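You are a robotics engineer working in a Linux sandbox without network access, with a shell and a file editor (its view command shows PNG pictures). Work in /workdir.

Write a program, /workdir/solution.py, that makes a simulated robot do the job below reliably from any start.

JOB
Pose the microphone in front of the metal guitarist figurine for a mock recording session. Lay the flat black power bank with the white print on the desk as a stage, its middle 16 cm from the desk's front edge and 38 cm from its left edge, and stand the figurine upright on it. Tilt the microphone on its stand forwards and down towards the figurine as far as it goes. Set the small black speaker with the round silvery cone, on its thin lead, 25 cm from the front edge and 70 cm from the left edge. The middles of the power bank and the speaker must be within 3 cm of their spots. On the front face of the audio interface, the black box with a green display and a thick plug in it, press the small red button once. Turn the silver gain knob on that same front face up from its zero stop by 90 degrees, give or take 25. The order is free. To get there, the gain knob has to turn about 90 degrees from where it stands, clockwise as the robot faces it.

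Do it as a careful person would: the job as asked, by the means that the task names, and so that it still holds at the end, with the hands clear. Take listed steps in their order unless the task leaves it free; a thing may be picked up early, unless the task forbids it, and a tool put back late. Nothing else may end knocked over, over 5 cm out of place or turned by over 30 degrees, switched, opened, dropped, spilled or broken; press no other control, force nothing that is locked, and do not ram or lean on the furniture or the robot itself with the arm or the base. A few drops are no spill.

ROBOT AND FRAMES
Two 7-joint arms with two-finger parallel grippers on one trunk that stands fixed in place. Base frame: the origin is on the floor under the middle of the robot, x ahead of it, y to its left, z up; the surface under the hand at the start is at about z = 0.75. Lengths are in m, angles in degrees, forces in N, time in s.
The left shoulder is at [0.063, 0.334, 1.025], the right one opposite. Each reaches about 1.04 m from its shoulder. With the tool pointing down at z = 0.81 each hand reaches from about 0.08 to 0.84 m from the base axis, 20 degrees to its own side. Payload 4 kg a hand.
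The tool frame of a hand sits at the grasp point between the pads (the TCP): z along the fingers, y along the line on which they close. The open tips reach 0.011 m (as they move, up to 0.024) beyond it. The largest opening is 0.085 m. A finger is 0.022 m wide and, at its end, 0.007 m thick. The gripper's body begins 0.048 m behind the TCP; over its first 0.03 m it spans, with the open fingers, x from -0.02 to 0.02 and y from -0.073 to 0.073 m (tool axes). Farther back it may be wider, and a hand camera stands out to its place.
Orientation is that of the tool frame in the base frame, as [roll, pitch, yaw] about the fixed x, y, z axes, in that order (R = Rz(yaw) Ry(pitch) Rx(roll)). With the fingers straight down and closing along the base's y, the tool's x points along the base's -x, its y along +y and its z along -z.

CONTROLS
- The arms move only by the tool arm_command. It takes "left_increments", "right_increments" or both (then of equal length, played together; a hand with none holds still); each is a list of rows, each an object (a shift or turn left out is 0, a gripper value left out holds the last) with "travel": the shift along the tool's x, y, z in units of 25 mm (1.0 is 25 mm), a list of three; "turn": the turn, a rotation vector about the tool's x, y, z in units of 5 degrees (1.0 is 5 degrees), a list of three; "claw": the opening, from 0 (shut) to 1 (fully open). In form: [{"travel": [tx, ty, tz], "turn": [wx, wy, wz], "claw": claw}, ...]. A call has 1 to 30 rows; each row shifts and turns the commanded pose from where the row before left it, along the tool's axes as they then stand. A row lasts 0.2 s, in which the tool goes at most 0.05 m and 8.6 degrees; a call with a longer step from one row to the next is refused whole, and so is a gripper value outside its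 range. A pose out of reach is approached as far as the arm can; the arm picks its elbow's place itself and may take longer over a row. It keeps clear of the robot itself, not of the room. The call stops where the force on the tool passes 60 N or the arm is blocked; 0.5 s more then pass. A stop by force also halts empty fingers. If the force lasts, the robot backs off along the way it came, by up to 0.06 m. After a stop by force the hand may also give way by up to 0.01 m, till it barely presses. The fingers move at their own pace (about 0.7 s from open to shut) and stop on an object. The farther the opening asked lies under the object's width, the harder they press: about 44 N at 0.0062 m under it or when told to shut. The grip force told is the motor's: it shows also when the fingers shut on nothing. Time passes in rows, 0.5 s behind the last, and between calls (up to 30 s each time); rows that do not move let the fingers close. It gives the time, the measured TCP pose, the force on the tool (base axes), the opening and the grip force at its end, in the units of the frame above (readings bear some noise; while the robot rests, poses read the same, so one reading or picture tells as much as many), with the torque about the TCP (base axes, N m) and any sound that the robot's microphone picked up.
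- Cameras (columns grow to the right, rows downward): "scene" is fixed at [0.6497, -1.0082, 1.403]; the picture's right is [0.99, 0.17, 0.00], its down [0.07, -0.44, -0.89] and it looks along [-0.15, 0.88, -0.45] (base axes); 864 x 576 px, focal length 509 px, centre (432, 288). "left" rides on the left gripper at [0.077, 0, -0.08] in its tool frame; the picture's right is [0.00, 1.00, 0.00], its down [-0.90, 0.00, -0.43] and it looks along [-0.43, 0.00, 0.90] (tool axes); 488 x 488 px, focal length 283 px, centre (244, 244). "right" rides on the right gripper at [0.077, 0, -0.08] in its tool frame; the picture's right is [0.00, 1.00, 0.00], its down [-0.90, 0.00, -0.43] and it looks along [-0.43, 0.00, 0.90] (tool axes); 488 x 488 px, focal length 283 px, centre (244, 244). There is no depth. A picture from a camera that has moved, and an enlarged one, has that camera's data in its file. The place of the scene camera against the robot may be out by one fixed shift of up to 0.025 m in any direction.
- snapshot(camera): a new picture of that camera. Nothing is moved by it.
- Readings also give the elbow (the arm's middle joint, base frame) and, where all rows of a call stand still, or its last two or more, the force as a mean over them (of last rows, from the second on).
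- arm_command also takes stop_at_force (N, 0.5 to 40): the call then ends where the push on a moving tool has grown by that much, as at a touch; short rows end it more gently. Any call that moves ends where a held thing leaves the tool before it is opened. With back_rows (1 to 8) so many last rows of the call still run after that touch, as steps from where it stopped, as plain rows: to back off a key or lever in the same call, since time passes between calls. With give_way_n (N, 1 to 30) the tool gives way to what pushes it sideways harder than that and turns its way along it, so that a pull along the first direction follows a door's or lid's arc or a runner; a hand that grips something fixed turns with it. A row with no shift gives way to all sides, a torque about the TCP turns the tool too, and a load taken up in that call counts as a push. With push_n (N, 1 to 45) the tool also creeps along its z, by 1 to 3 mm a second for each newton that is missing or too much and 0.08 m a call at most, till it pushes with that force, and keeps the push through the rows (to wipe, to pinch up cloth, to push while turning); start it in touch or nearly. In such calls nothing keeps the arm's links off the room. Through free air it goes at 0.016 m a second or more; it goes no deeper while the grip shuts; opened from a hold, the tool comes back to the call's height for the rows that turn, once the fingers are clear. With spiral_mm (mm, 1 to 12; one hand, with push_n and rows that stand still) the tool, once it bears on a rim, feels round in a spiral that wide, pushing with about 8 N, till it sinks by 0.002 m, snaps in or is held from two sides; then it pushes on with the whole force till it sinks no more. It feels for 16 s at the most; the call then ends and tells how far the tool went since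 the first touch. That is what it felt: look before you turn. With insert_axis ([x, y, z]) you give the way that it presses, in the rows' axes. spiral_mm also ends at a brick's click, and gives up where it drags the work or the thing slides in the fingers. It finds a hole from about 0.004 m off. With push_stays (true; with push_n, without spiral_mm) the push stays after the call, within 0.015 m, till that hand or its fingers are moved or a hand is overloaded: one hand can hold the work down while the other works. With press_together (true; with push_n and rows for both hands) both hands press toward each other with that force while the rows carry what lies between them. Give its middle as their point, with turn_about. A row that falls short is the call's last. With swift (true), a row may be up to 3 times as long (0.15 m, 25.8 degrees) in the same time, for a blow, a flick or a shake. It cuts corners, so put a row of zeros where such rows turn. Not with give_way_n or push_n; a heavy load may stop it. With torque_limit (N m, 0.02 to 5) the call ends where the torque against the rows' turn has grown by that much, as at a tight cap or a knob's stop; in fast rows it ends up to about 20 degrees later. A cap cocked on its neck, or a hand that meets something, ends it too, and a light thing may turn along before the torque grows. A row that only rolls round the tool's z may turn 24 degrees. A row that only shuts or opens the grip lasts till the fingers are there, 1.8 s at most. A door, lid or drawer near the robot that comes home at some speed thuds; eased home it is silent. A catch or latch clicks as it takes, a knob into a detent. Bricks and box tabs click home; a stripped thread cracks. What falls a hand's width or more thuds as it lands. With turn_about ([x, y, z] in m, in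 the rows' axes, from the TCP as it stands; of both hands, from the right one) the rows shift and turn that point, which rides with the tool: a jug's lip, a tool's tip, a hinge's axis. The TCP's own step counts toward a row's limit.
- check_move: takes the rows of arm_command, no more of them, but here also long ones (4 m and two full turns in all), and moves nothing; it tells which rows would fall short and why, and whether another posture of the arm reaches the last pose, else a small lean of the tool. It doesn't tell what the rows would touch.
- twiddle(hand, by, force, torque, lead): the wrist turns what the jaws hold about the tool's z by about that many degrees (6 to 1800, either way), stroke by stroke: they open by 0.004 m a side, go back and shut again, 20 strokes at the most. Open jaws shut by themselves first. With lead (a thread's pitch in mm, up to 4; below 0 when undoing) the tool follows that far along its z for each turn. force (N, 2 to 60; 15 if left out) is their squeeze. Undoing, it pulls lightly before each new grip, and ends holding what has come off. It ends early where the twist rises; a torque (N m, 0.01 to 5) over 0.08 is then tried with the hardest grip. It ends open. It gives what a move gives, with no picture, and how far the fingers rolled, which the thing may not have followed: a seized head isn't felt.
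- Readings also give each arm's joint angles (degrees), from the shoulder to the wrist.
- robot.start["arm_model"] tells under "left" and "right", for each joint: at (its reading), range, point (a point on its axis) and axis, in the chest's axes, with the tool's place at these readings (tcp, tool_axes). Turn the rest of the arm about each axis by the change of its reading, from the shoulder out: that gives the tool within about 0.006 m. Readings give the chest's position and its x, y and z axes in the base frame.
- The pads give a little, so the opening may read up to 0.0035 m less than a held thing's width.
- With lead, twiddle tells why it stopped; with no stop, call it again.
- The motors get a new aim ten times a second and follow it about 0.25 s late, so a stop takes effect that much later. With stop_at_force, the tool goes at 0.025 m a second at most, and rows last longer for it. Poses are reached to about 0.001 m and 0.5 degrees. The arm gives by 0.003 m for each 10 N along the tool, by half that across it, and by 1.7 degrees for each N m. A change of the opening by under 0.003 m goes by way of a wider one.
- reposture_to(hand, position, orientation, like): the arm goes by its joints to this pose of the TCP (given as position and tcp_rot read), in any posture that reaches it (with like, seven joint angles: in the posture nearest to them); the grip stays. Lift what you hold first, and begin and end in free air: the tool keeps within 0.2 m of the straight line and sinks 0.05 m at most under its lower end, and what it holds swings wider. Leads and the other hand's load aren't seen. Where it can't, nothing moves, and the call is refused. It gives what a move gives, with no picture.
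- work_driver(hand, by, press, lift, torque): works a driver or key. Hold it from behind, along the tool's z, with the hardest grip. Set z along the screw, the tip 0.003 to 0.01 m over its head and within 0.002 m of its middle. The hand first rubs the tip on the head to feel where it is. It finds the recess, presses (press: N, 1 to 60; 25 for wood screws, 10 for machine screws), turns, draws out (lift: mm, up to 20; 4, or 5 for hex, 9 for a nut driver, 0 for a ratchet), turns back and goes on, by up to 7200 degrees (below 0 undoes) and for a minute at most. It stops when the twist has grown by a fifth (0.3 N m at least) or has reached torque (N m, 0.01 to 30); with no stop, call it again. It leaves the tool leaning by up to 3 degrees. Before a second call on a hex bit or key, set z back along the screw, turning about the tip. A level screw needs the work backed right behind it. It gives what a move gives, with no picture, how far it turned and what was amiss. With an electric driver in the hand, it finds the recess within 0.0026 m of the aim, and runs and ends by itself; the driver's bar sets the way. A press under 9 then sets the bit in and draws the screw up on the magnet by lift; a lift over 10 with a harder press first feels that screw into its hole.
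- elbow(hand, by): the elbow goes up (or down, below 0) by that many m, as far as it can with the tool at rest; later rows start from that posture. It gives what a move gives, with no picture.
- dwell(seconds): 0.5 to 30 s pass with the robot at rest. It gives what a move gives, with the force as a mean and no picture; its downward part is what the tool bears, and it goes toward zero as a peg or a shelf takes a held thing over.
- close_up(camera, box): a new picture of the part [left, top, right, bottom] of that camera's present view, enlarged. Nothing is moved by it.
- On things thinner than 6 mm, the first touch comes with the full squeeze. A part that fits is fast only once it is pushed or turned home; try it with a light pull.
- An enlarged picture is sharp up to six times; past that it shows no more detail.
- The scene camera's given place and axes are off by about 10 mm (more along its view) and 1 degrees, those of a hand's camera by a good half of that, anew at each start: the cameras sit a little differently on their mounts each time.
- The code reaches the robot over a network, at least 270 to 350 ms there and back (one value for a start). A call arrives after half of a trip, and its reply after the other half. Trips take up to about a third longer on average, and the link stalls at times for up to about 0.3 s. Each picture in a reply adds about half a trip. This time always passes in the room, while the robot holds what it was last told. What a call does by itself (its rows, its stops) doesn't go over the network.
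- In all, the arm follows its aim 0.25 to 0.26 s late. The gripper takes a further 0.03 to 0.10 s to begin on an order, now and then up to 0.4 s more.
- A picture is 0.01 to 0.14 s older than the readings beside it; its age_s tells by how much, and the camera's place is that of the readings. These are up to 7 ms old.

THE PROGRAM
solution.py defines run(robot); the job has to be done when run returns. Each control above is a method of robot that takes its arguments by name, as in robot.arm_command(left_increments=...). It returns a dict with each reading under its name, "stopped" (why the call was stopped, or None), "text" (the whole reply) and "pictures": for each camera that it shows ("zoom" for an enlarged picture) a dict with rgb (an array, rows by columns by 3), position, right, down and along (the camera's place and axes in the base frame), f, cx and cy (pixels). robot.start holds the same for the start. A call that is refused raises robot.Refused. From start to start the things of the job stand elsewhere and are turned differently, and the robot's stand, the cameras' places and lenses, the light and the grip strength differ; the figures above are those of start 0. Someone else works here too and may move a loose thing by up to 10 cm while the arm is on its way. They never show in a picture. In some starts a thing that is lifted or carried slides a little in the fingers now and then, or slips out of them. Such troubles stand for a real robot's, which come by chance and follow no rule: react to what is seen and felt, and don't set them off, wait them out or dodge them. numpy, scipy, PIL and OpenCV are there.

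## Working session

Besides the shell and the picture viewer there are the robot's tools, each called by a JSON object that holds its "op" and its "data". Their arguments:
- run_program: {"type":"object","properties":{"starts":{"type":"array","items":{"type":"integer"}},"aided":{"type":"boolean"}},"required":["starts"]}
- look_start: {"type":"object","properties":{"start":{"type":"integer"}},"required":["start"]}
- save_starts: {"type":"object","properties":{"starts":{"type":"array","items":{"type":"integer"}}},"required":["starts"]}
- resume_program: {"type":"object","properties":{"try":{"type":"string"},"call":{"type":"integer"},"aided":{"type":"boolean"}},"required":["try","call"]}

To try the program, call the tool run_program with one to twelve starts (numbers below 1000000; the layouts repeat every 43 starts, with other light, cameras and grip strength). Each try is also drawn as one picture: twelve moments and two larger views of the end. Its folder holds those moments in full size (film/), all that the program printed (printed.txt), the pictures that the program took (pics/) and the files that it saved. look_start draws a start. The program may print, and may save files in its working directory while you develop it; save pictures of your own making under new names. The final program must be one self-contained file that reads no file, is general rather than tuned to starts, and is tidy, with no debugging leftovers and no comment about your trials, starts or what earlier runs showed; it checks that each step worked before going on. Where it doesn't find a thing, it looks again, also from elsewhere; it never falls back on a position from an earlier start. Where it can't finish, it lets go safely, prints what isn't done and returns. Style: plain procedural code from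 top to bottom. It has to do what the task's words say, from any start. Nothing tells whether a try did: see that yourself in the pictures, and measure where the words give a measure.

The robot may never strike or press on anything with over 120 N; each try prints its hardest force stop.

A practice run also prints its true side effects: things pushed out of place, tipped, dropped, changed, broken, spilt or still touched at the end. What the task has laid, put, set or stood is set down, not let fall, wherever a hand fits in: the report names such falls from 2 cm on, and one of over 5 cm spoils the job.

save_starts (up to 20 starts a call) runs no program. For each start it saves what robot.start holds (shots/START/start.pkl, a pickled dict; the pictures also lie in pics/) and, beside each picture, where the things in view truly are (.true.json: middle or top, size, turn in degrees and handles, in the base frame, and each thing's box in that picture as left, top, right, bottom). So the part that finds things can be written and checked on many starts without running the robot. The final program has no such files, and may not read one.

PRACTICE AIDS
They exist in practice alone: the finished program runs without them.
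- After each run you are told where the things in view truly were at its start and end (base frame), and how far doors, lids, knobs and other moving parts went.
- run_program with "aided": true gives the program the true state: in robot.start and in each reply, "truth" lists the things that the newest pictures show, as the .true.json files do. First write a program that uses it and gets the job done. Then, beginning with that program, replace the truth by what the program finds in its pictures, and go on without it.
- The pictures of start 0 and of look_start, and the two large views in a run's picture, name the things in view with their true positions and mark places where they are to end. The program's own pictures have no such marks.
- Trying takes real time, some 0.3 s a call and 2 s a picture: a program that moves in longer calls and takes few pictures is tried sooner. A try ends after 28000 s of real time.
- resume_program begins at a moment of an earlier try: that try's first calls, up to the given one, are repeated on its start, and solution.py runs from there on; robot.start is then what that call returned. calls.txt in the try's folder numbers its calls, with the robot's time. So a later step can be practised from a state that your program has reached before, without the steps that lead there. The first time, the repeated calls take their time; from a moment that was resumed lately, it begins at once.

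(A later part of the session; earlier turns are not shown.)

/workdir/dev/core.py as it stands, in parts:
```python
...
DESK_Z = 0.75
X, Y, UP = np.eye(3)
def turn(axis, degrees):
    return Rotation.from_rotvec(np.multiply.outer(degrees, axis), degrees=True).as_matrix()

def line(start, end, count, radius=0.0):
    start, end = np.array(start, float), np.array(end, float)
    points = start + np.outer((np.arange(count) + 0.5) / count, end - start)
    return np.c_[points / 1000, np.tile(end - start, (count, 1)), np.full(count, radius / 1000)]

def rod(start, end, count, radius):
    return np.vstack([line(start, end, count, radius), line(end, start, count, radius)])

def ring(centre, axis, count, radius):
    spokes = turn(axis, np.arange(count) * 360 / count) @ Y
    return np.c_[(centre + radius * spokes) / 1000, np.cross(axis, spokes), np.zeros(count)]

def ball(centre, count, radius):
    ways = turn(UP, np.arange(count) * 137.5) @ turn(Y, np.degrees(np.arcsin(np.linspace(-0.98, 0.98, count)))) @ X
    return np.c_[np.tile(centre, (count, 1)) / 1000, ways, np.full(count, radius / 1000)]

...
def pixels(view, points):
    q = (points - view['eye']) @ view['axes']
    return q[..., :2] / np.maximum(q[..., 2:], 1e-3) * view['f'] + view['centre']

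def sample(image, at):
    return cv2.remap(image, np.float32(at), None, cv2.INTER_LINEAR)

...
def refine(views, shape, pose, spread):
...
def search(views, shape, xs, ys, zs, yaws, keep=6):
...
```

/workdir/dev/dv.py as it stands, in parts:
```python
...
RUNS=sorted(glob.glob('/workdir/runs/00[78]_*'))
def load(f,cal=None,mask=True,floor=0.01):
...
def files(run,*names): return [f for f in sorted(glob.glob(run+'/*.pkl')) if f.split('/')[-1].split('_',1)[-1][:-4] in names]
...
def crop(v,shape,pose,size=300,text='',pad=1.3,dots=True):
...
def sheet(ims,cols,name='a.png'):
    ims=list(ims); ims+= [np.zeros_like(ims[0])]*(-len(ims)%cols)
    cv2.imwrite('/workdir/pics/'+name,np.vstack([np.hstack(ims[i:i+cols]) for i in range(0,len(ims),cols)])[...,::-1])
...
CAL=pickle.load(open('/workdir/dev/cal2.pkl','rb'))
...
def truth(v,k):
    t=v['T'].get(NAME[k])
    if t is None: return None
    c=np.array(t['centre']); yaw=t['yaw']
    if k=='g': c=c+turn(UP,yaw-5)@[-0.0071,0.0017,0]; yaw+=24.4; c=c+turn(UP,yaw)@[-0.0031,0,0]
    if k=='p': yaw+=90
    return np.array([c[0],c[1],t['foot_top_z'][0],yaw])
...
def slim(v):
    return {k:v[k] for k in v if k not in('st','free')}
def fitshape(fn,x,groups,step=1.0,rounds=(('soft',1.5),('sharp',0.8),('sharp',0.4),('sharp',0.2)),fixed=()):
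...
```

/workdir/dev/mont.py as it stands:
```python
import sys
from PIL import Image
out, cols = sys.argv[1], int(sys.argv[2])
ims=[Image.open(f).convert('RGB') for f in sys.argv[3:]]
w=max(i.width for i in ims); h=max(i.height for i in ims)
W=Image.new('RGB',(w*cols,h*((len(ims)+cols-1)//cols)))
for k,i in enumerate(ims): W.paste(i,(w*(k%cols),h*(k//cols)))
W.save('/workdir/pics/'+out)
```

View /workdir/pics/a.png

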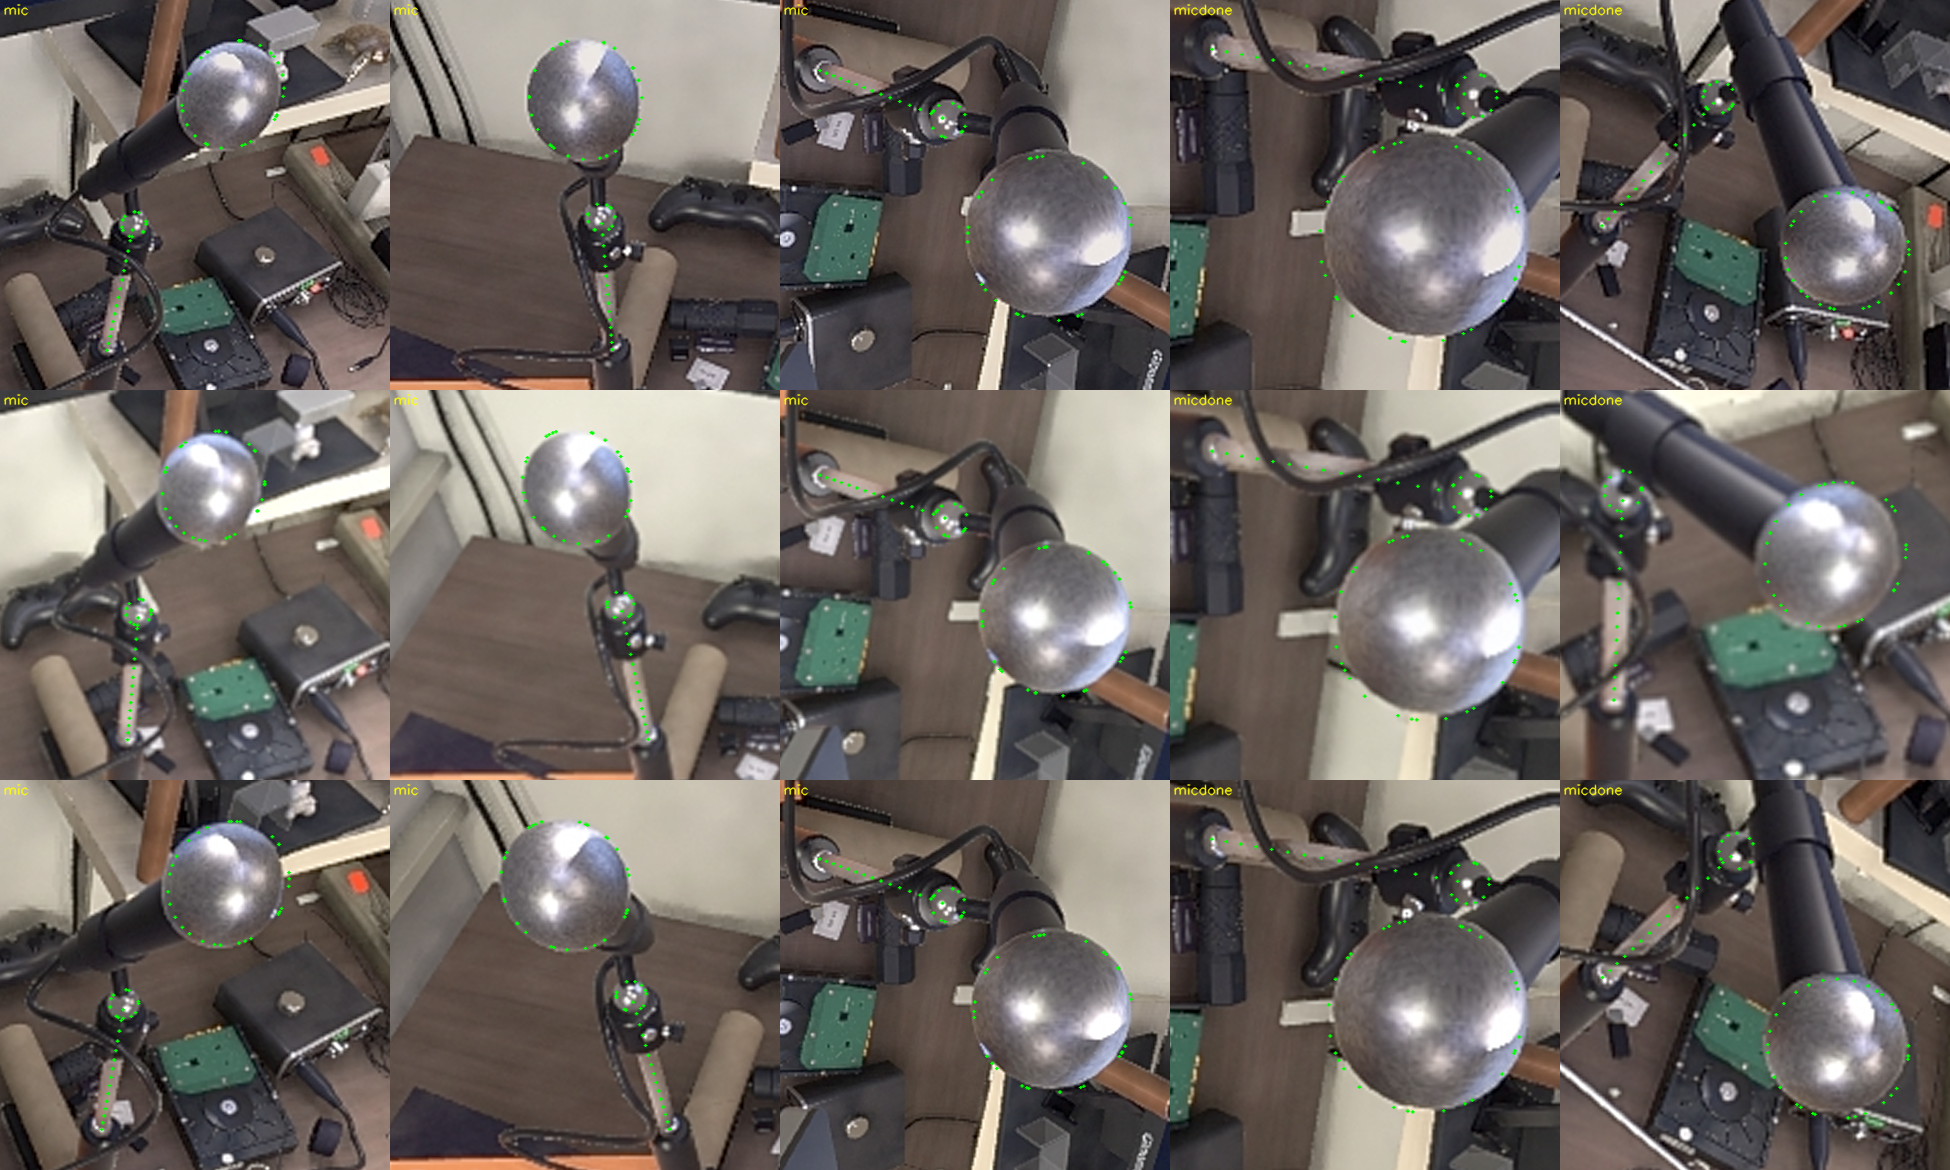

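```bash
cd /workdir/dev; cat > f11.py <<'E'
from dv import *
G=[];G2=[];G3=[]
for r in RUNS:
    V=[slim(load(f,CAL[r])) for f in files(r,'mic')]; p=np.r_[V[0]['T']['microphone']['pivot'],17.5]
    W=[slim(load(f,CAL[r])) for f in files(r,'micdone')]
    Q=turn(-turn(UP,17.5)@Y,-45)
    G.append((V+W,p)); G2.append((V+[dict(w,eye=p[:3]+Q@(w['eye']-p[:3]),axes=Q@w['axes']) for w in W],p))
fitshape(lambda x:ball(x[:3],40,x[3]),[-42.7,0,116.4,23.5],[(V[:3],p) for V,p in G])
fitshape(lambda x:ball(x[:3],40,x[3]),[-112,0,52,23.5],[(V[3:],p) for V,p in G])
fitshape(lambda x:ball(x[:3],20,x[3]),[0,0,0,9],G)
fitshape(lambda x:rod((x[0],x[1],-60),(x[0],x[1],-140),10,x[2]),[0,0,6.5],G)
fitshape(lambda x:rod((x[0],x[1],-160),(x[0],x[1],-260),10,x[2]),[0,0,12],G)
for a in (20,30,40):
    d=np.tan(np.radians(a))
    fitshape(lambda x:rod((-15,x[0],x[1]),(25,x[0],x[2]),10,x[3]),[0,116.4-28*d,116.4-68*d,14],G2)
ims=[]
for r in RUNS[1:3]:
    for f in files(r,'pmid','pnear')[:2]+files(r,'pknob'):
        v=load(f,CAL[r]); print(v['rgb'].shape,v['f']); ims.append(((cv2.resize(v['rgb'],(650,650))/255)**0.7*255).astype(np.uint8))
sheet(ims,3); print([t for t in v['T'].values()])
E
python f11.py
```

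```text
[-41.9, 0.9, 114.8, 23.9] 0.547
[-111.3, 1.5, 52.8, 23.7] 0.58
[-2.3, 3.5, 1.7, 6.2] 0.345
[-0.2, 0.4, 6.1] 0.59
[2.3, -0.4, 13.2] 0.498
[-0.1, 108.2, 85.8, 12.7] 0.03
[0.6, 101.3, 72.3, 13.0] 0.122
[-5.8, 91.8, 62.5, 18.2] 0.098
(488, 488, 3) 575.4
(488, 488, 3) 431.6
(488, 488, 3) 1150.8
(488, 488, 3) 575.4
(488, 488, 3) 431.6
(488, 488, 3) 1150.8
[{'name': 'power bank', 'centre': [0.42, 0.189, 0.76], 'size': [0.066, 0.1, 0.02], 'yaw': 180.0, 'tilt': 0, 'foot_top_z': [0.75, 0.77]}, {'name': 'desk front strip', 'top': [0.405, -0.3, 0.75], 'size': [1.2, 0.25], 'yaw': -90.0}, {'name': 'guitarist figurine', 'centre': [0.423, 0.194, 0.859], 'size': [0.104, 0.069, 0.177], 'yaw': 64.0, 'tilt': 0, 'foot_top_z': [0.77, 0.947]}, {'name': 'microphone', 'centre': [0.806, 0.195, 1.135], 'handles': [[0.808, 0.196, 1.134]], 'moves': 'turns', 'axis': [0.3, -0.95, 0.0], 'pivot': [0.82, 0.199, 1.058], 'now': -20.0, 'shut_open': [-25.0, 25.0]}, {'name': 'phantom power button', 'centre': [0.898, -0.123, 0.774], 'handles': [[0.895, -0.124, 0.774]], 'moves': 'slides', 'axis': [0.99, 0.15, 0.0], 'now': -0.0, 'shut_open': [0.0, 0.003]}, {'name': 'gain knob', 'centre': [0.89, -0.102, 0.774], 'handles': [[0.889, -0.102, 0.774]], 'moves': 'turns', 'axis': [0.99, 0.15, 0.0], 'pivot': [0.897, -0.101, 0.774], 'now': 88.1, 'shut_open': [0.0, 270.0]}, {'name': 'small speaker', 'centre': [0.51, -0.13, 0.758], 'size': [0.044, 0.031, 0.016], 'yaw': 106.0, 'tilt': 0, 'foot_top_z': [0.75, 0.766]}, {'name': 'barrel plug', 'centre': [0.797, -0.128, 0.754], 'size': [0.034, 0.009, 0.009], 'yaw': -80.0, 'tilt': 1, 'foot_top_z': [0.75, 0.759]}, {'name': 'microphone plug', 'centre': [0.868, -0.061, 0.774], 'size': [0.019, 0.021, 0.071], 'yaw': -81.0, 'tilt': 90, 'foot_top_z': [0.763, 0.784]}, {'name': 'cable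 strap roll', 'centre': [0.809, -0.044, 0.768], 'size': [0.035, 0.02, 0.035], 'yaw': -39.0, 'tilt': 15, 'foot_top_z': [0.746, 0.789]}, {'name': 'coiled thin wire', 'centre': [0.881, -0.173, 0.752], 'corners': [[0.914, -0.18, 0.753], [0.912, -0.161, 0.751], [0.845, -0.162, 0.752], [0.855, -0.19, 0.752]], 'top_z': 0.757}, {'name': 'adapter cord', 'centre': [0.825, -0.197, 0.76], 'corners': [[0.845, -0.236, 0.789], [0.8, -0.145, 0.754], [0.8, -0.145, 0.754], [0.845, -0.236, 0.789]], 'top_z': 0.789}, {'name': 'tangled thin wire', 'centre': [0.883, -0.186, 0.754], 'corners': [[0.912, -0.202, 0.752], [0.914, -0.161, 0.754], [0.835, -0.183, 0.753], [0.857, -0.207, 0.753]], 'top_z': 0.757}, {'name': 'thin wire', 'centre': [0.865, -0.198, 0.752], 'corners': [[0.944, -0.191, 0.751], [0.952, -0.167, 0.751], [0.777, -0.166, 0.751], [0.787, -0.191, 0.751]], 'top_z': 0.757}, {'name': 'jack plug', 'centre': [0.74, -0.047, 0.755], 'size': [0.036, 0.009, 0.009], 'yaw': -25.0, 'tilt': 0, 'foot_top_z': [0.75, 0.759]}, {'name': 'volume knob', 'centre': [0.943, -0.07, 0.802], 'handles': [[0.943, -0.07, 0.803]], 'moves': 'turns', 'axis': [0.0, 0.0, -1.0], 'pivot': [0.943, -0.07, 0.796], 'now': 0.0, 'shut_open': [0.0, 270.0]}]
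```

View /workdir/pics/a.png

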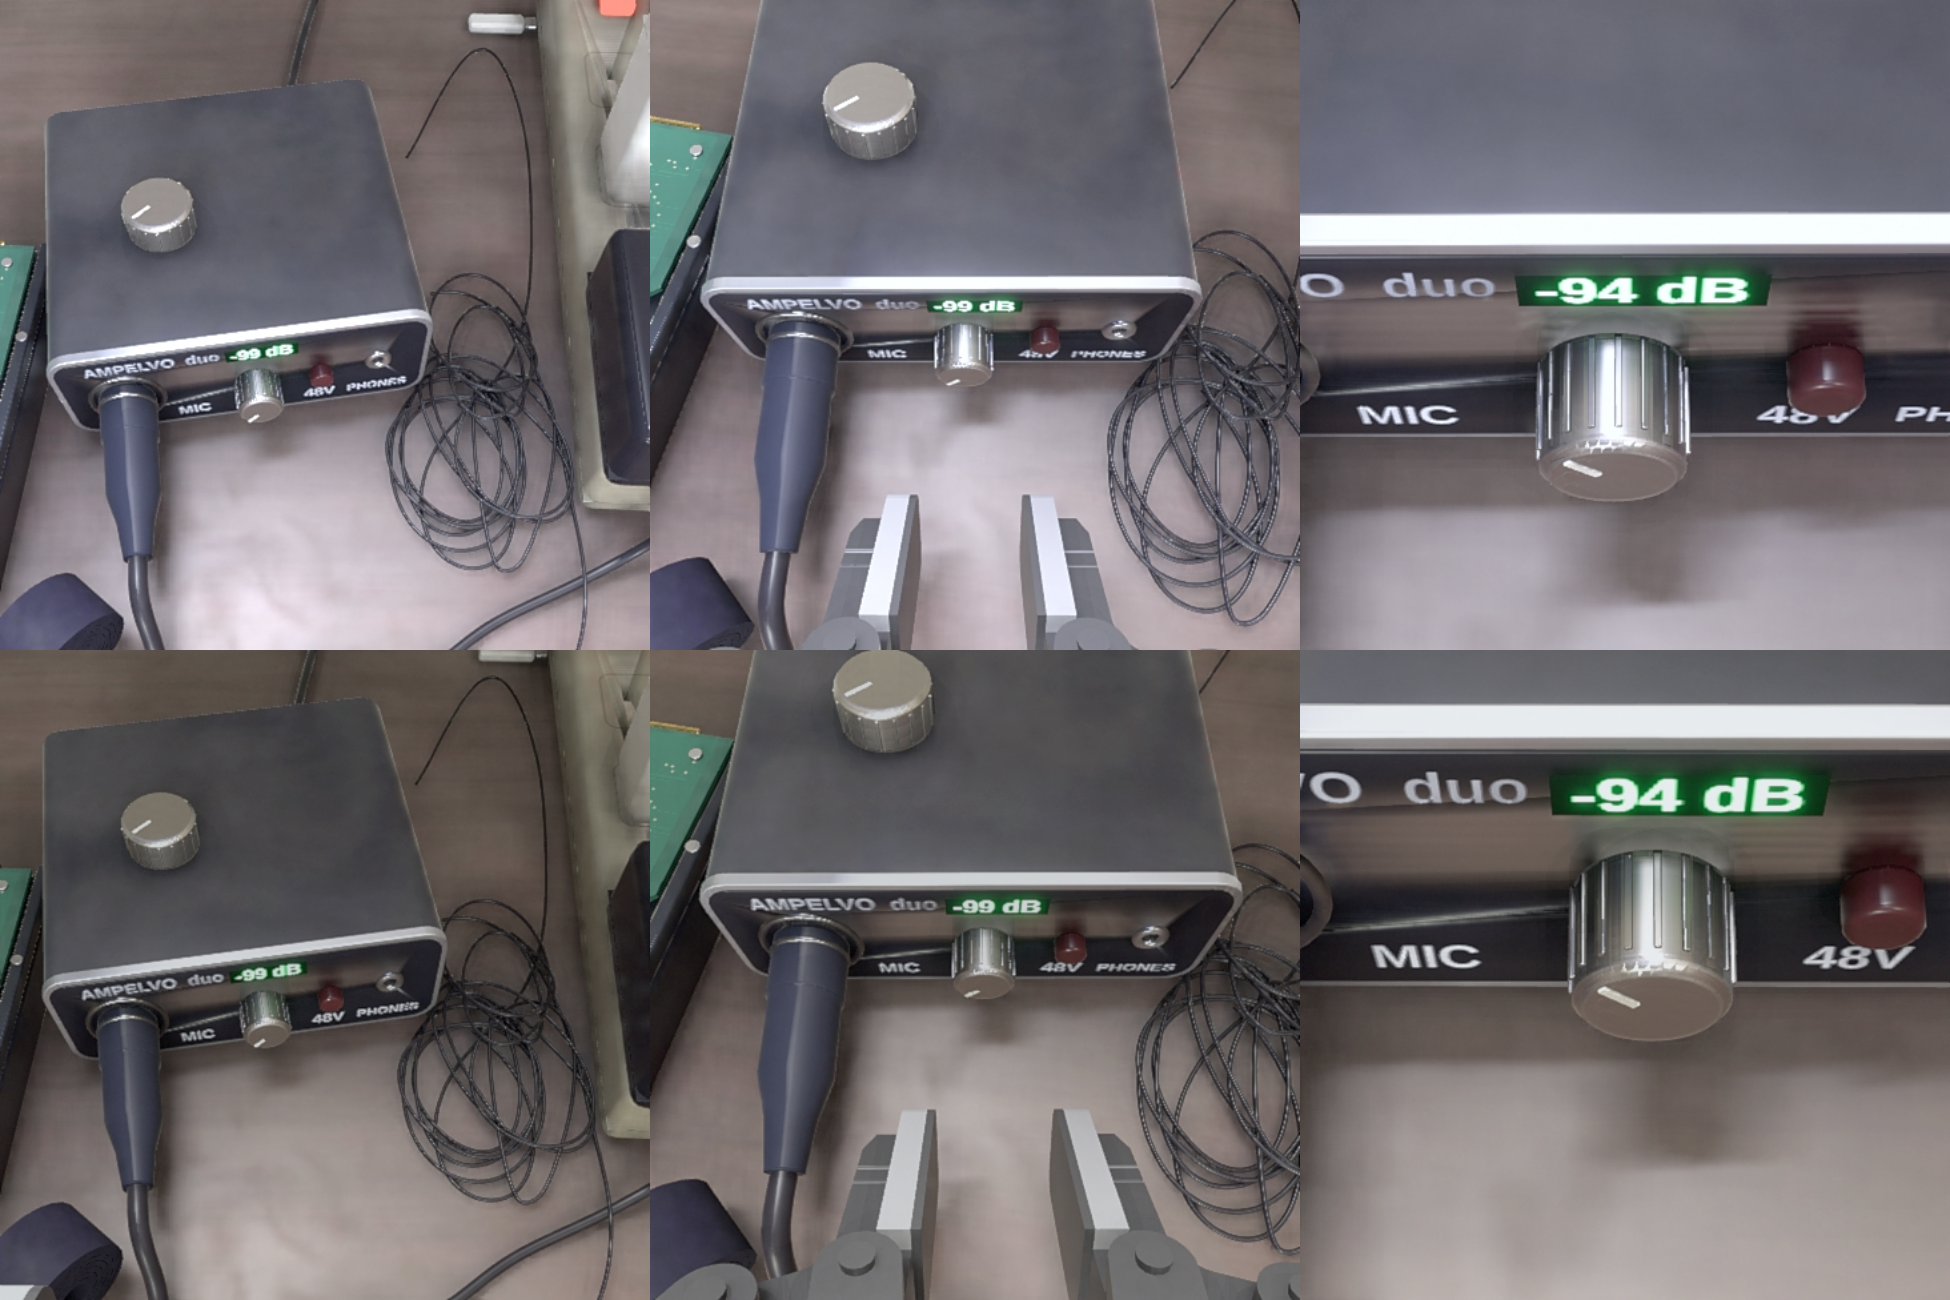

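```bash
cd /workdir/dev; cat > f12.py <<'E'
from dv import *
G=[]
for r in RUNS:
    V=[slim(load(f,CAL[r])) for f in files(r,'pfar','pfarz','pmid','pnear')[:4]]; p=np.r_[V[-1]['T']['gain knob']['pivot'][:2],DESK_Z,9.0]
    G.append((V,p))
parts=[
 (lambda x:np.vstack([line((x[0],-48,x[1]),(x[0],55,x[1]),10)]),[2,46]),
 (lambda x:np.vstack([line((x[0],-48,x[1]),(x[0],55,x[1]),10)]),[-1,44]),
 (lambda x:line((5,x[0],x[1]),(100,x[0],x[1]),10,x[2]),[-48,38,8]),
 (lambda x:line((100,x[0],x[1]),(5,x[0],x[1]),10,x[2]),[55,38,8]),
 (lambda x:line((x[0],-48,46),(x[0],55,46),10),[108]),
 (lambda x:line((x[0],-48,x[1]),(x[0],25,x[1]),10),[0,3]),
 (lambda x:ring(x[:3],UP,16,x[3]),[50.3,23.4,58,11.5]),
 (lambda x:ring(x[:3],X,16,x[3]),[-13,0,24,7.3]),
 (lambda x:rod((-2,x[0],24),(-11,x[0],24),5,x[1]),[0,7.5]),
 (lambda x:line((-1,x[0],12),(-1,x[0],36),5),[-56]),
 (lambda x:line((-1,x[0],12),(-1,x[0],36),5),[63]),
 (lambda x:ring(x[:3],X,16,x[3]),[-5,-22,24,3.7]),
]
def shape(): return np.vstack([f(np.array(x)) for f,x in parts])
ims=[crop(v,shape(),G[1][1],480) for v in G[1][0]]
for it in range(2):
    parts=[(f,fitshape(f,x,G,0.7)) for f,x in parts]
    G=[(V,refine(V,shape(),p,[.001,.001,0,.5])[0]) for V,p in G]; print()
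print([round(float(p[3]),1) for V,p in G])
ims+=[crop(v,shape(),G[1][1],480) for v in G[1][0]]
sheet(ims,4)
E
python f12.py
```

```text
[3.7, 47.0] 0.755
[1.0, 44.8] 0.786
[-49.6, 40.1, 8.0] 0.544
[57.1, 36.8, 9.0] 0.549
[111.6] 0.416
[1.0, 4.3] 0.396
[48.9, 24.0, 58.0, 11.6] 0.555
[-12.1, 0.3, 24.9, 7.6] 0.277
[-0.3, 7.4] 0.402
[-56.8] 0.635
[63.1] 0.682
[-4.1, -21.7, 24.9, 3.8] 0.383

[3.7, 47.0] 0.841
[1.1, 44.2] 0.82
[-49.6, 40.0, 8.0] 0.574
[57.1, 36.8, 9.0] 0.607
[111.6] 0.449
[1.0, 4.6] 0.446
[49.0, 23.9, 58.0, 11.5] 0.602
[-12.1, 0.3, 24.9, 7.6] 0.307
[-0.3, 7.4] 0.439
[-56.8] 0.692
[63.2] 0.692
[-4.1, -21.6, 24.6, 3.8] 0.426

[9.1, 9.0, 9.3, 9.1, 9.2, 9.4, 9.0, 9.1, 9.0, 9.1, 9.1, 8.9, 9.2]
```

View /workdir/pics/a.png

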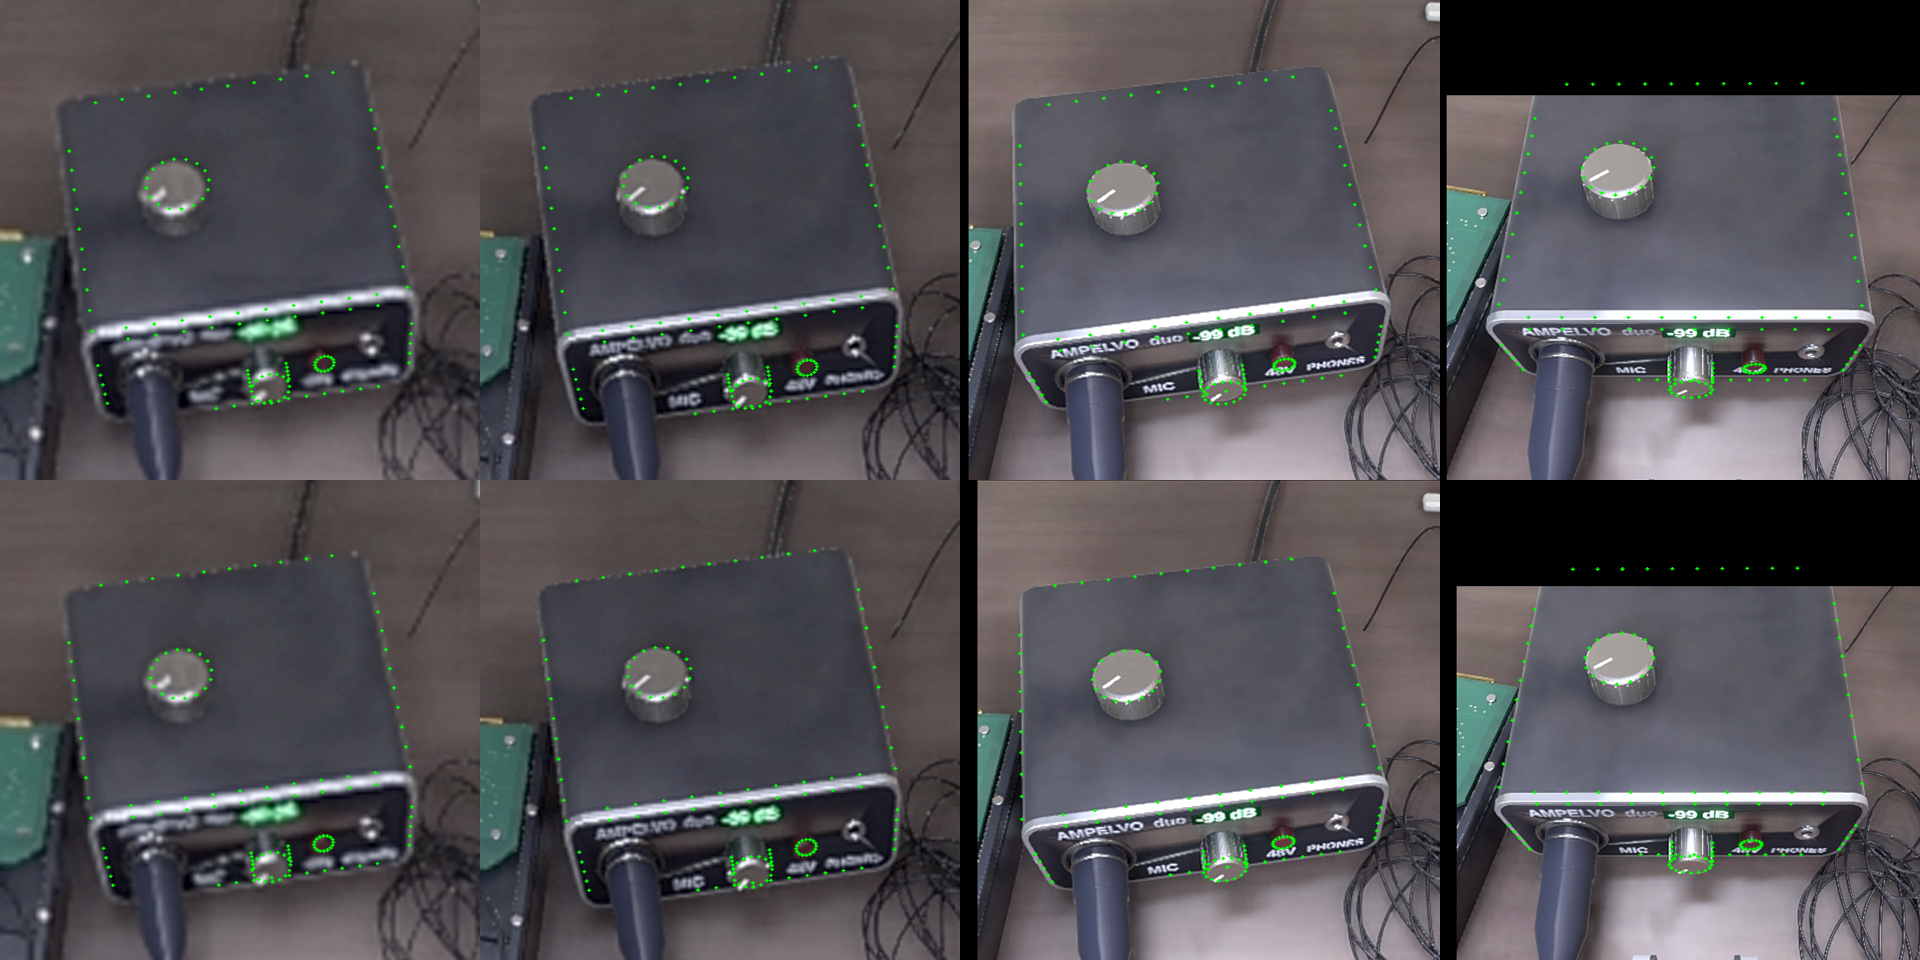

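```bash
cd /workdir/dev; cat > f13.py <<'E'
from dv import *
import json
for s in range(20):
    T={}
    for f in glob.glob(f'/workdir/shots/{s}/**/*.true.json',recursive=True):
        j=json.load(open(f)); j=j if isinstance(j,list) else j['things']
        for t in j: T[t['name']]=t
    v={'T':T}; p,g,k=[truth(v,c) for c in 'pgs']
    top=T['desk front strip']['top']; front,left=top[0]-0.145,top[1]+0.865
    pts=g[:3]+np.array([[x,y,0] for x,y in [(72,-12),(50,-12),(50,0),(30,23),(30,-23),(0,23),(0,-23),(-36,23),(-36,-23),(-48,-12)]])@turn(UP,g[3]).T/1000-p[:3]
    d=lambda q,c,h:np.linalg.norm(np.maximum(abs(q[:,:2]-c)-h,0),axis=1).min()
    print(s,f"front {front:.2f} left {left:.2f} bank uv {p[0]-front:.2f} {left-p[1]:.2f} fig {g[0]-front:.2f} {left-g[1]:.2f} spk {k[0]-front:.2f} {left-k[1]:.2f} dist {np.linalg.norm((p-g)[:2]):.3f} clear {min(d(pts,0,[.02,.075]),d(pts,[.022,0],[.083,.048])):.3f} reachL {np.linalg.norm(g[:2]-[.063,.334]):.3f} spkR {np.linalg.norm(k[:2]-[.063,-.334]):.3f}")
E
python f13.py; ls ../runs/008_start1/film ../runs/008_start1/pics | head -30
```

```text
0 front 0.26 left 0.52 bank uv 0.15 0.60 fig 0.09 0.70 spk 0.38 0.99 dist 0.113 clear 0.001 reachL 0.599 spkR 0.594
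1 front 0.26 left 0.56 bank uv 0.15 0.58 fig 0.20 0.72 spk 0.36 0.90 dist 0.155 clear 0.041 reachL 0.633 spkR 0.559
2 front 0.26 left 0.52 bank uv 0.12 0.36 fig 0.15 0.64 spk 0.38 0.95 dist 0.279 clear 0.180 reachL 0.576 spkR 0.584
3 front 0.26 left 0.56 bank uv 0.11 0.50 fig 0.12 0.68 spk 0.30 0.84 dist 0.175 clear 0.076 reachL 0.547 spkR 0.498
4 front 0.31 left 0.61 bank uv 0.12 0.50 fig 0.08 0.65 spk 0.34 0.82 dist 0.154 clear 0.051 reachL 0.491 spkR 0.607
5 front 0.26 left 0.56 bank uv 0.14 0.60 fig 0.13 0.70 spk 0.40 0.77 dist 0.105 clear 0.000 reachL 0.577 spkR 0.608
6 front 0.26 left 0.56 bank uv 0.14 0.58 fig 0.18 0.70 spk 0.42 0.76 dist 0.128 clear 0.009 reachL 0.603 spkR 0.632
7 front 0.21 left 0.61 bank uv 0.20 0.44 fig 0.16 0.70 spk 0.36 0.89 dist 0.261 clear 0.140 reachL 0.517 spkR 0.514
8 front 0.26 left 0.61 bank uv 0.19 0.42 fig 0.16 0.67 spk 0.46 0.68 dist 0.247 clear 0.131 reachL 0.530 spkR 0.705
9 front 0.31 left 0.61 bank uv 0.16 0.45 fig 0.17 0.72 spk 0.30 0.86 dist 0.270 clear 0.124 reachL 0.606 spkR 0.555
10 front 0.26 left 0.56 bank uv 0.16 0.47 fig 0.17 0.71 spk 0.36 0.98 dist 0.231 clear 0.114 reachL 0.600 spkR 0.568
11 front 0.21 left 0.56 bank uv 0.17 0.54 fig 0.15 0.66 spk 0.31 0.72 dist 0.125 clear 0.013 reachL 0.522 spkR 0.488
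12 front 0.31 left 0.56 bank uv 0.15 0.43 fig 0.17 0.65 spk 0.29 0.89 dist 0.213 clear 0.103 reachL 0.589 spkR 0.534
13 front 0.26 left 0.61 bank uv 0.14 0.47 fig 0.13 0.57 spk 0.31 0.95 dist 0.101 clear 0.004 reachL 0.434 spkR 0.507
14 front 0.26 left 0.61 bank uv 0.11 0.43 fig 0.13 0.60 spk 0.35 0.88 dist 0.179 clear 0.046 reachL 0.460 spkR 0.549
15 front 0.26 left 0.56 bank uv 0.14 0.52 fig 0.10 0.71 spk 0.26 0.74 dist 0.193 clear 0.045 reachL 0.569 spkR 0.478
16 front 0.26 left 0.61 bank uv 0.16 0.43 fig 0.14 0.69 spk 0.35 0.73 dist 0.263 clear 0.138 reachL 0.528 spkR 0.593
17 front 0.26 left 0.52 bank uv 0.11 0.52 fig 0.14 0.70 spk 0.32 0.79 dist 0.186 clear 0.053 reachL 0.617 spkR 0.526
18 front 0.31 left 0.52 bank uv 0.11 0.45 fig 0.14 0.68 spk 0.42 0.70 dist 0.240 clear 0.121 reachL 0.631 spkR 0.689
19 front 0.21 left 0.61 bank uv 0.13 0.49 fig 0.18 0.66 spk 0.37 0.74 dist 0.177 clear 0.067 reachL 0.502 spkR 0.560
../runs/008_start1/film:
00_0s.png
01_20s.png
02_39s.png
03_54s.png
04_75s.png
05_94s.png
06_115s.png
07_139s.png
08_165s.png
09_185s.png
10_220s.png
11_251s.png

../runs/008_start1/pics:
000_left.json
000_left.png
000_right.json
000_right.png
000_scene.json
000_scene.png
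002_left.json
002_left.png
005_right.json
005_right.png
007_left.json
007_left.png
010_left.json
010_left.png
012_right.json
```

```bash
cd /workdir; python dev/mont.py a.png 2 $(ls runs/008_start1/film/* | sed -n '2p;5p;9p;11p')
```

```text
(no output)
```

View /workdir/pics/a.png

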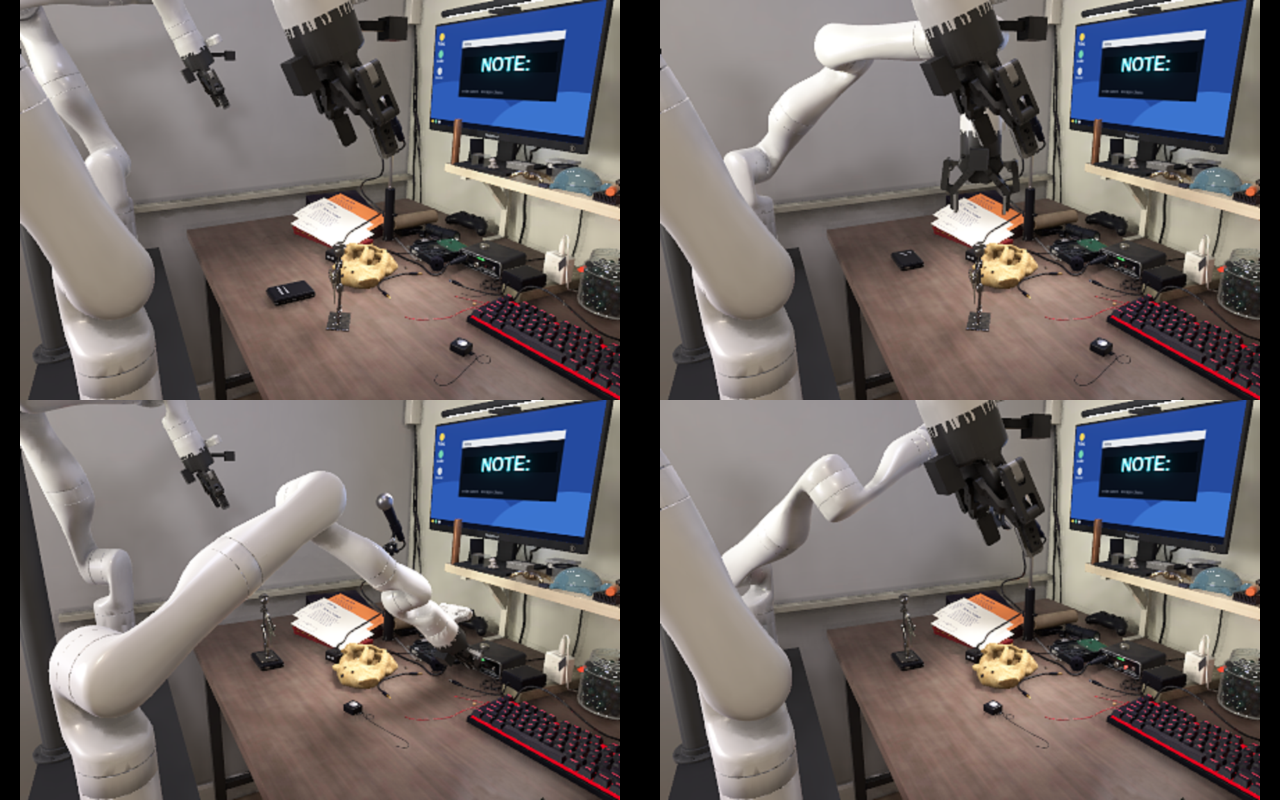

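```bash
cd /workdir/dev; cat >> core.py <<'E'
PANEL = np.vstack([line((3.7,-48,47),(3.7,55,47),10), line((1.1,-48,44.2),(1.1,55,44.2),10), line((5,-49.6,40),(100,-49.6,40),10,8), line((100,57.1,36.8),(5,57.1,36.8),10,9),
  line((111.6,-48,46),(111.6,55,46),8), line((1,-48,4.6),(1,25,4.6),6), line((-1,-56.8,12),(-1,-56.8,36),5), line((-1,63.2,12),(-1,63.2,36),5),
  ring((49,23.9,58),UP,16,11.5), ring((-12.1,0,24.9),X,12,7.6), rod((-2,0,24.5),(-11,0,24.5),4,7.4), ring((-4.1,-21.6,24.6),X,8,3.8)])
E
cat > f14.py <<'E'
from dv import *
ims=[]
for r in RUNS:
    V=[slim(load(f,CAL[r])) for f in files(r,'pfar','pmid','pnear','pknob')]
    t=time.time()
    F=search(V[:1],PANEL,np.arange(0.55,1.15,0.005),np.arange(-0.55,0.2,0.005),DESK_Z,np.arange(-48,49,8)); p=F[0][0]
    tr=lambda v:np.r_[v['T']['gain knob']['pivot'][:2],DESK_Z,9.1]
    out=f"{r[13:]} {F[0][1]:.2f} {max([s for q,s in F if np.linalg.norm((q-p)[:2])>0.02]+[0]):.2f} {time.time()-t:.1f}s {((p-tr(V[0]))*[1e3,1e3,1e3,1]).round(1)}"
    p,s=refine(V[1:2],PANEL,p,[.002,.002,0,1]); out+=f" mid {s:.2f} {((p-tr(V[1]))*[1e3,1e3,1e3,1]).round(1)}"
    for i,v in enumerate(V[2:]):
        if v['n']!='pknob':
            p,s=refine([v],PANEL,p,[.0015,.0015,.001,.7]); out+=f" | {s:.2f} {((p-tr(v))*[1e3,1e3,1e3,1]).round(1)}"
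        g=np.linspace(0.011,-0.011,148); yy,zz=np.meshgrid(g,g)
        if i in (0,1,2): ims.append(sample(v['rgb'],pixels(v,p[:3]+np.dstack([0*yy-0.0125,yy,zz+0.0247])@turn(UP,p[3]).T)))
        if i in (1,3): ims.append(sample(v['rgb'],pixels(v,p[:3]+np.dstack([0*yy-0.0041,yy-0.0216,zz+0.0247])@turn(UP,p[3]).T)))
    print(out)
ims=[ims[5*i+k] for k in range(5) for i in range(13)]
sheet(ims,13)
E
python f14.py
```

```text
/007_start4 0.59 0.28 0.3s [0.6 0.3 0.  0.5] mid 0.71 [ 0.1 -0.5  0.  -0.1] | 0.61 [ 0.8 -0.2 -0.4  0. ] | 0.59 [ 0.2  0.2 -0.5 -0.3] | 0.55 [ 0.6 -0.4 -0.3 -0.5]
/008_start0 0.60 0.29 0.3s [-0.5  1.3  0.   0.7] mid 0.68 [ 0.6 -0.   0.   0.1] | 0.61 [ 0.4  0.1 -0.3  0.2] | 0.61 [ 0.2 -0.8 -0.7  0.5] | 0.62 [ 0.   0.4 -1.2  0.6]
/008_start1 0.59 0.28 0.4s [-1.3  1.2  0.   0.4] mid 0.68 [-0.8  0.2  0.   0.2] | 0.62 [ 1.   2.3  0.2 -0. ] | 0.63 [-0.4  0.4 -1.1 -0.5] | 0.64 [ 0.4 -0.9 -1.3 -0.2]
/008_start11 0.62 0.28 0.3s [ 0.5 -0.6  0.   0.5] mid 0.65 [0.3 0.1 0.  0. ] | 0.63 [-0.1  1.  -0.5  0.1] | 0.61 [-0.3 -0.5 -0.1  1. ] | 0.61 [-0.3 -0.7 -0.8  1.3]
/008_start15 0.54 0.27 0.4s [-0.5  0.3  0.   0.2] mid 0.69 [ 0.3 -0.1  0.   0.2] | 0.65 [ 0.1  0.6 -0.6  0.2] | 0.61 [-0.8  0.3 -0.5  0.5] | 0.61 [ 0.9  0.8 -0.9  0.9]
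/008_start18 0.65 0.29 0.3s [0.3 0.7 0.  0.4] mid 0.58 [ 1.   0.3  0.  -0.3] | 0.63 [ 0.3  0.3 -0.2  0. ] | 0.61 [-0.2  0.  -0.2 -0.3] | 0.49 [-0.9 -1.3  0.  -0.3]
/008_start2 0.61 0.27 0.3s [-0.   0.6  0.   0.3] mid 0.71 [ 0.6  0.3  0.  -0.2] | 0.64 [ 0.  -1.  -1.6 -0.1] | 0.64 [ 1.   0.2 -1.6 -0.3] | 0.66 [-0.  -0.3 -1.3 -0.2]
/008_start3 0.58 0.29 0.3s [-0.8  0.2  0.   0.9] mid 0.68 [ 0.5 -0.   0.   0.1] | 0.62 [ 0.2  0.9 -0.6 -0.1] | 0.62 [-0.2 -0.2 -1.2  0.3] | 0.65 [ 1.4  0.2 -1.1  0.3]
/008_start5 0.58 0.28 0.3s [ 0.3 -0.8  0.   0.5] mid 0.68 [-0.1 -0.3  0.  -0.1] | 0.63 [ 0.6 -0.  -0.9  0.1] | 0.64 [ 0.4  0.1 -1.2 -0. ] | 0.60 [ 1.  -0.3 -1.1 -0.4]
/008_start6 0.57 0.26 0.3s [0.3 0.1 0.  0.7] mid 0.68 [ 0.1 -0.2  0.   0.1] | 0.58 [ 0.4  0.4 -0.7  0.1] | 0.60 [ 0.3 -0.1 -0.4  0.3] | 0.60 [ 0.5 -0.6 -0.5  0.1]
/008_start7 0.57 0.30 0.3s [-0.1 -0.5  0.   0.7] mid 0.68 [-0.4 -0.3  0.   0. ] | 0.61 [ 0.1  0.4 -1.2  0. ] | 0.63 [-0.3 -0.3 -0.8  0.2] | 0.54 [ 0.1 -0.9 -0.9  0.2]
/008_start8 0.55 0.26 0.3s [-0.4 -0.5  0.   0.7] mid 0.70 [ 1.3 -1.1  0.  -0.1] | 0.62 [ 0.8  0.5 -0.8 -0.1] | 0.63 [ 1.1  0.6 -1.2 -0.1] | 0.54 [ 0.6  0.6 -1.1 -0.4]
/008_start9 0.57 0.29 0.3s [ 0.9 -0.4  0.   0.4] mid 0.69 [ 0.8 -0.2  0.   0.1] | 0.62 [ 0.7 -0.2  0.2  0.1] | 0.61 [-0.2 -0.1 -0.9 -0.2] | 0.61 [-0.2  0.1 -0.8 -0.3]
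```

View /workdir/pics/a.png

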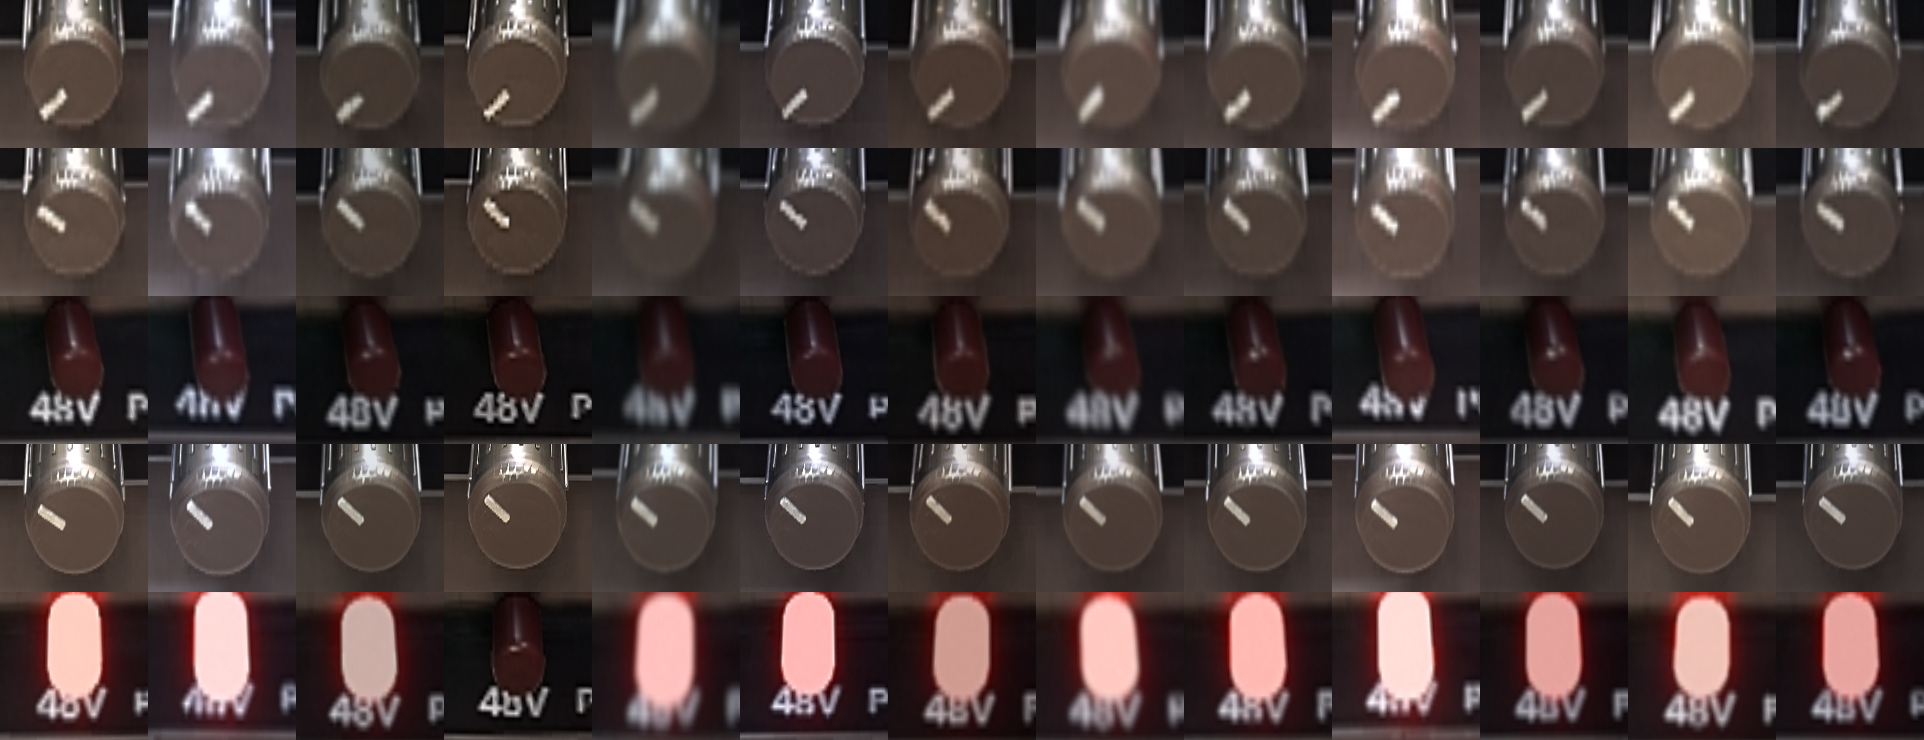

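```bash
cd /workdir; for r in runs/008_start*; do echo $r; grep -n "claw 0 0.000" -A3 $r/printed.txt | tail -3 | sed -E 's/p\[.*mi -20.0//; s/s\[[^]]*\] [-0-9.]+ [0-9]+//; s/; the commanded pose now lies.*got//; s/the force on the tool changed by as much as was asked/force/' | cut -c1-230 | head -2; done
```

```text
runs/008_start0
runs/008_start1
runs/008_start11
runs/008_start15
runs/008_start18
64-158.4 r [ 0.9163 -0.1786  0.785 ] [0.2 0.7 2.3] F [0.0, 0.5, -0.7] w 0.0002 q [  8  68  -5  58  27   8 -24]  ph -0.0 ga 88.1   
65-162.1 r [ 0.9226 -0.1775  0.7848] [-5.4 -0.1  2.1] F [-2.2, -0.2, 0.2] w 0.0002 q [  8  69  -6  56  27   9 -23]  ph 0.0017 ga 88.1  stopped in row 14 (right hand): force ['heard: click']
runs/008_start2
64-156.8 r [ 0.8668 -0.1793  0.7832] [0.7 0.  0.5] F [0.8, 0.5, -0.4] w 0.0001 q [ 13  63   4  73  19  -2 -23]  ph -0.0 ga 89.4   
65-160.4 r [ 0.8727 -0.1776  0.7838] [-5.3 -0.2  1.1] F [-3.0, -0.6, -0.1] w 0.0001 q [ 12  63   3  71  19  -1 -22]  ph 0.0016 ga 89.4  stopped in row 14 (right hand): force ['heard: click']
runs/008_start3
runs/008_start5
64-160.6 r [ 0.8657 -0.1292  0.7827] [-0.4  0.1 -0. ] F [0.2, -0.4, -0.2] w 0.0002 q [ 20  64   8  70  24   0 -34]  ph -0.0 ga 88.8   
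65-164.2 r [ 0.8724 -0.1288  0.7825] [-5.6 -1.4 -0.2] F [-1.6, -0.8, 0.0] w 0.0002 q [ 19  64   7  68  24   1 -34]  ph 0.002 ga 88.8  stopped in row 14 (right hand): force ['heard: click']
runs/008_start6
runs/008_start7
runs/008_start8
64-166.3 r [ 0.8677 -0.0788  0.7846] [1.6 0.5 1.9] F [-0.4, -0.5, 0.9] w 0.0001 q [ 26  66  12  65  14   4 -30]  ph -0.0 ga 90.8   
65-169.7 r [ 0.8736 -0.0773  0.7873] [-4.4  0.1  4.6] F [-2.0, -1.2, 0.4] w 0.0001 q [ 25  66  11  63  14   5 -29]  ph 0.0014 ga 90.8  stopped in row 12 (right hand): force ['heard: click']
runs/008_start9
```

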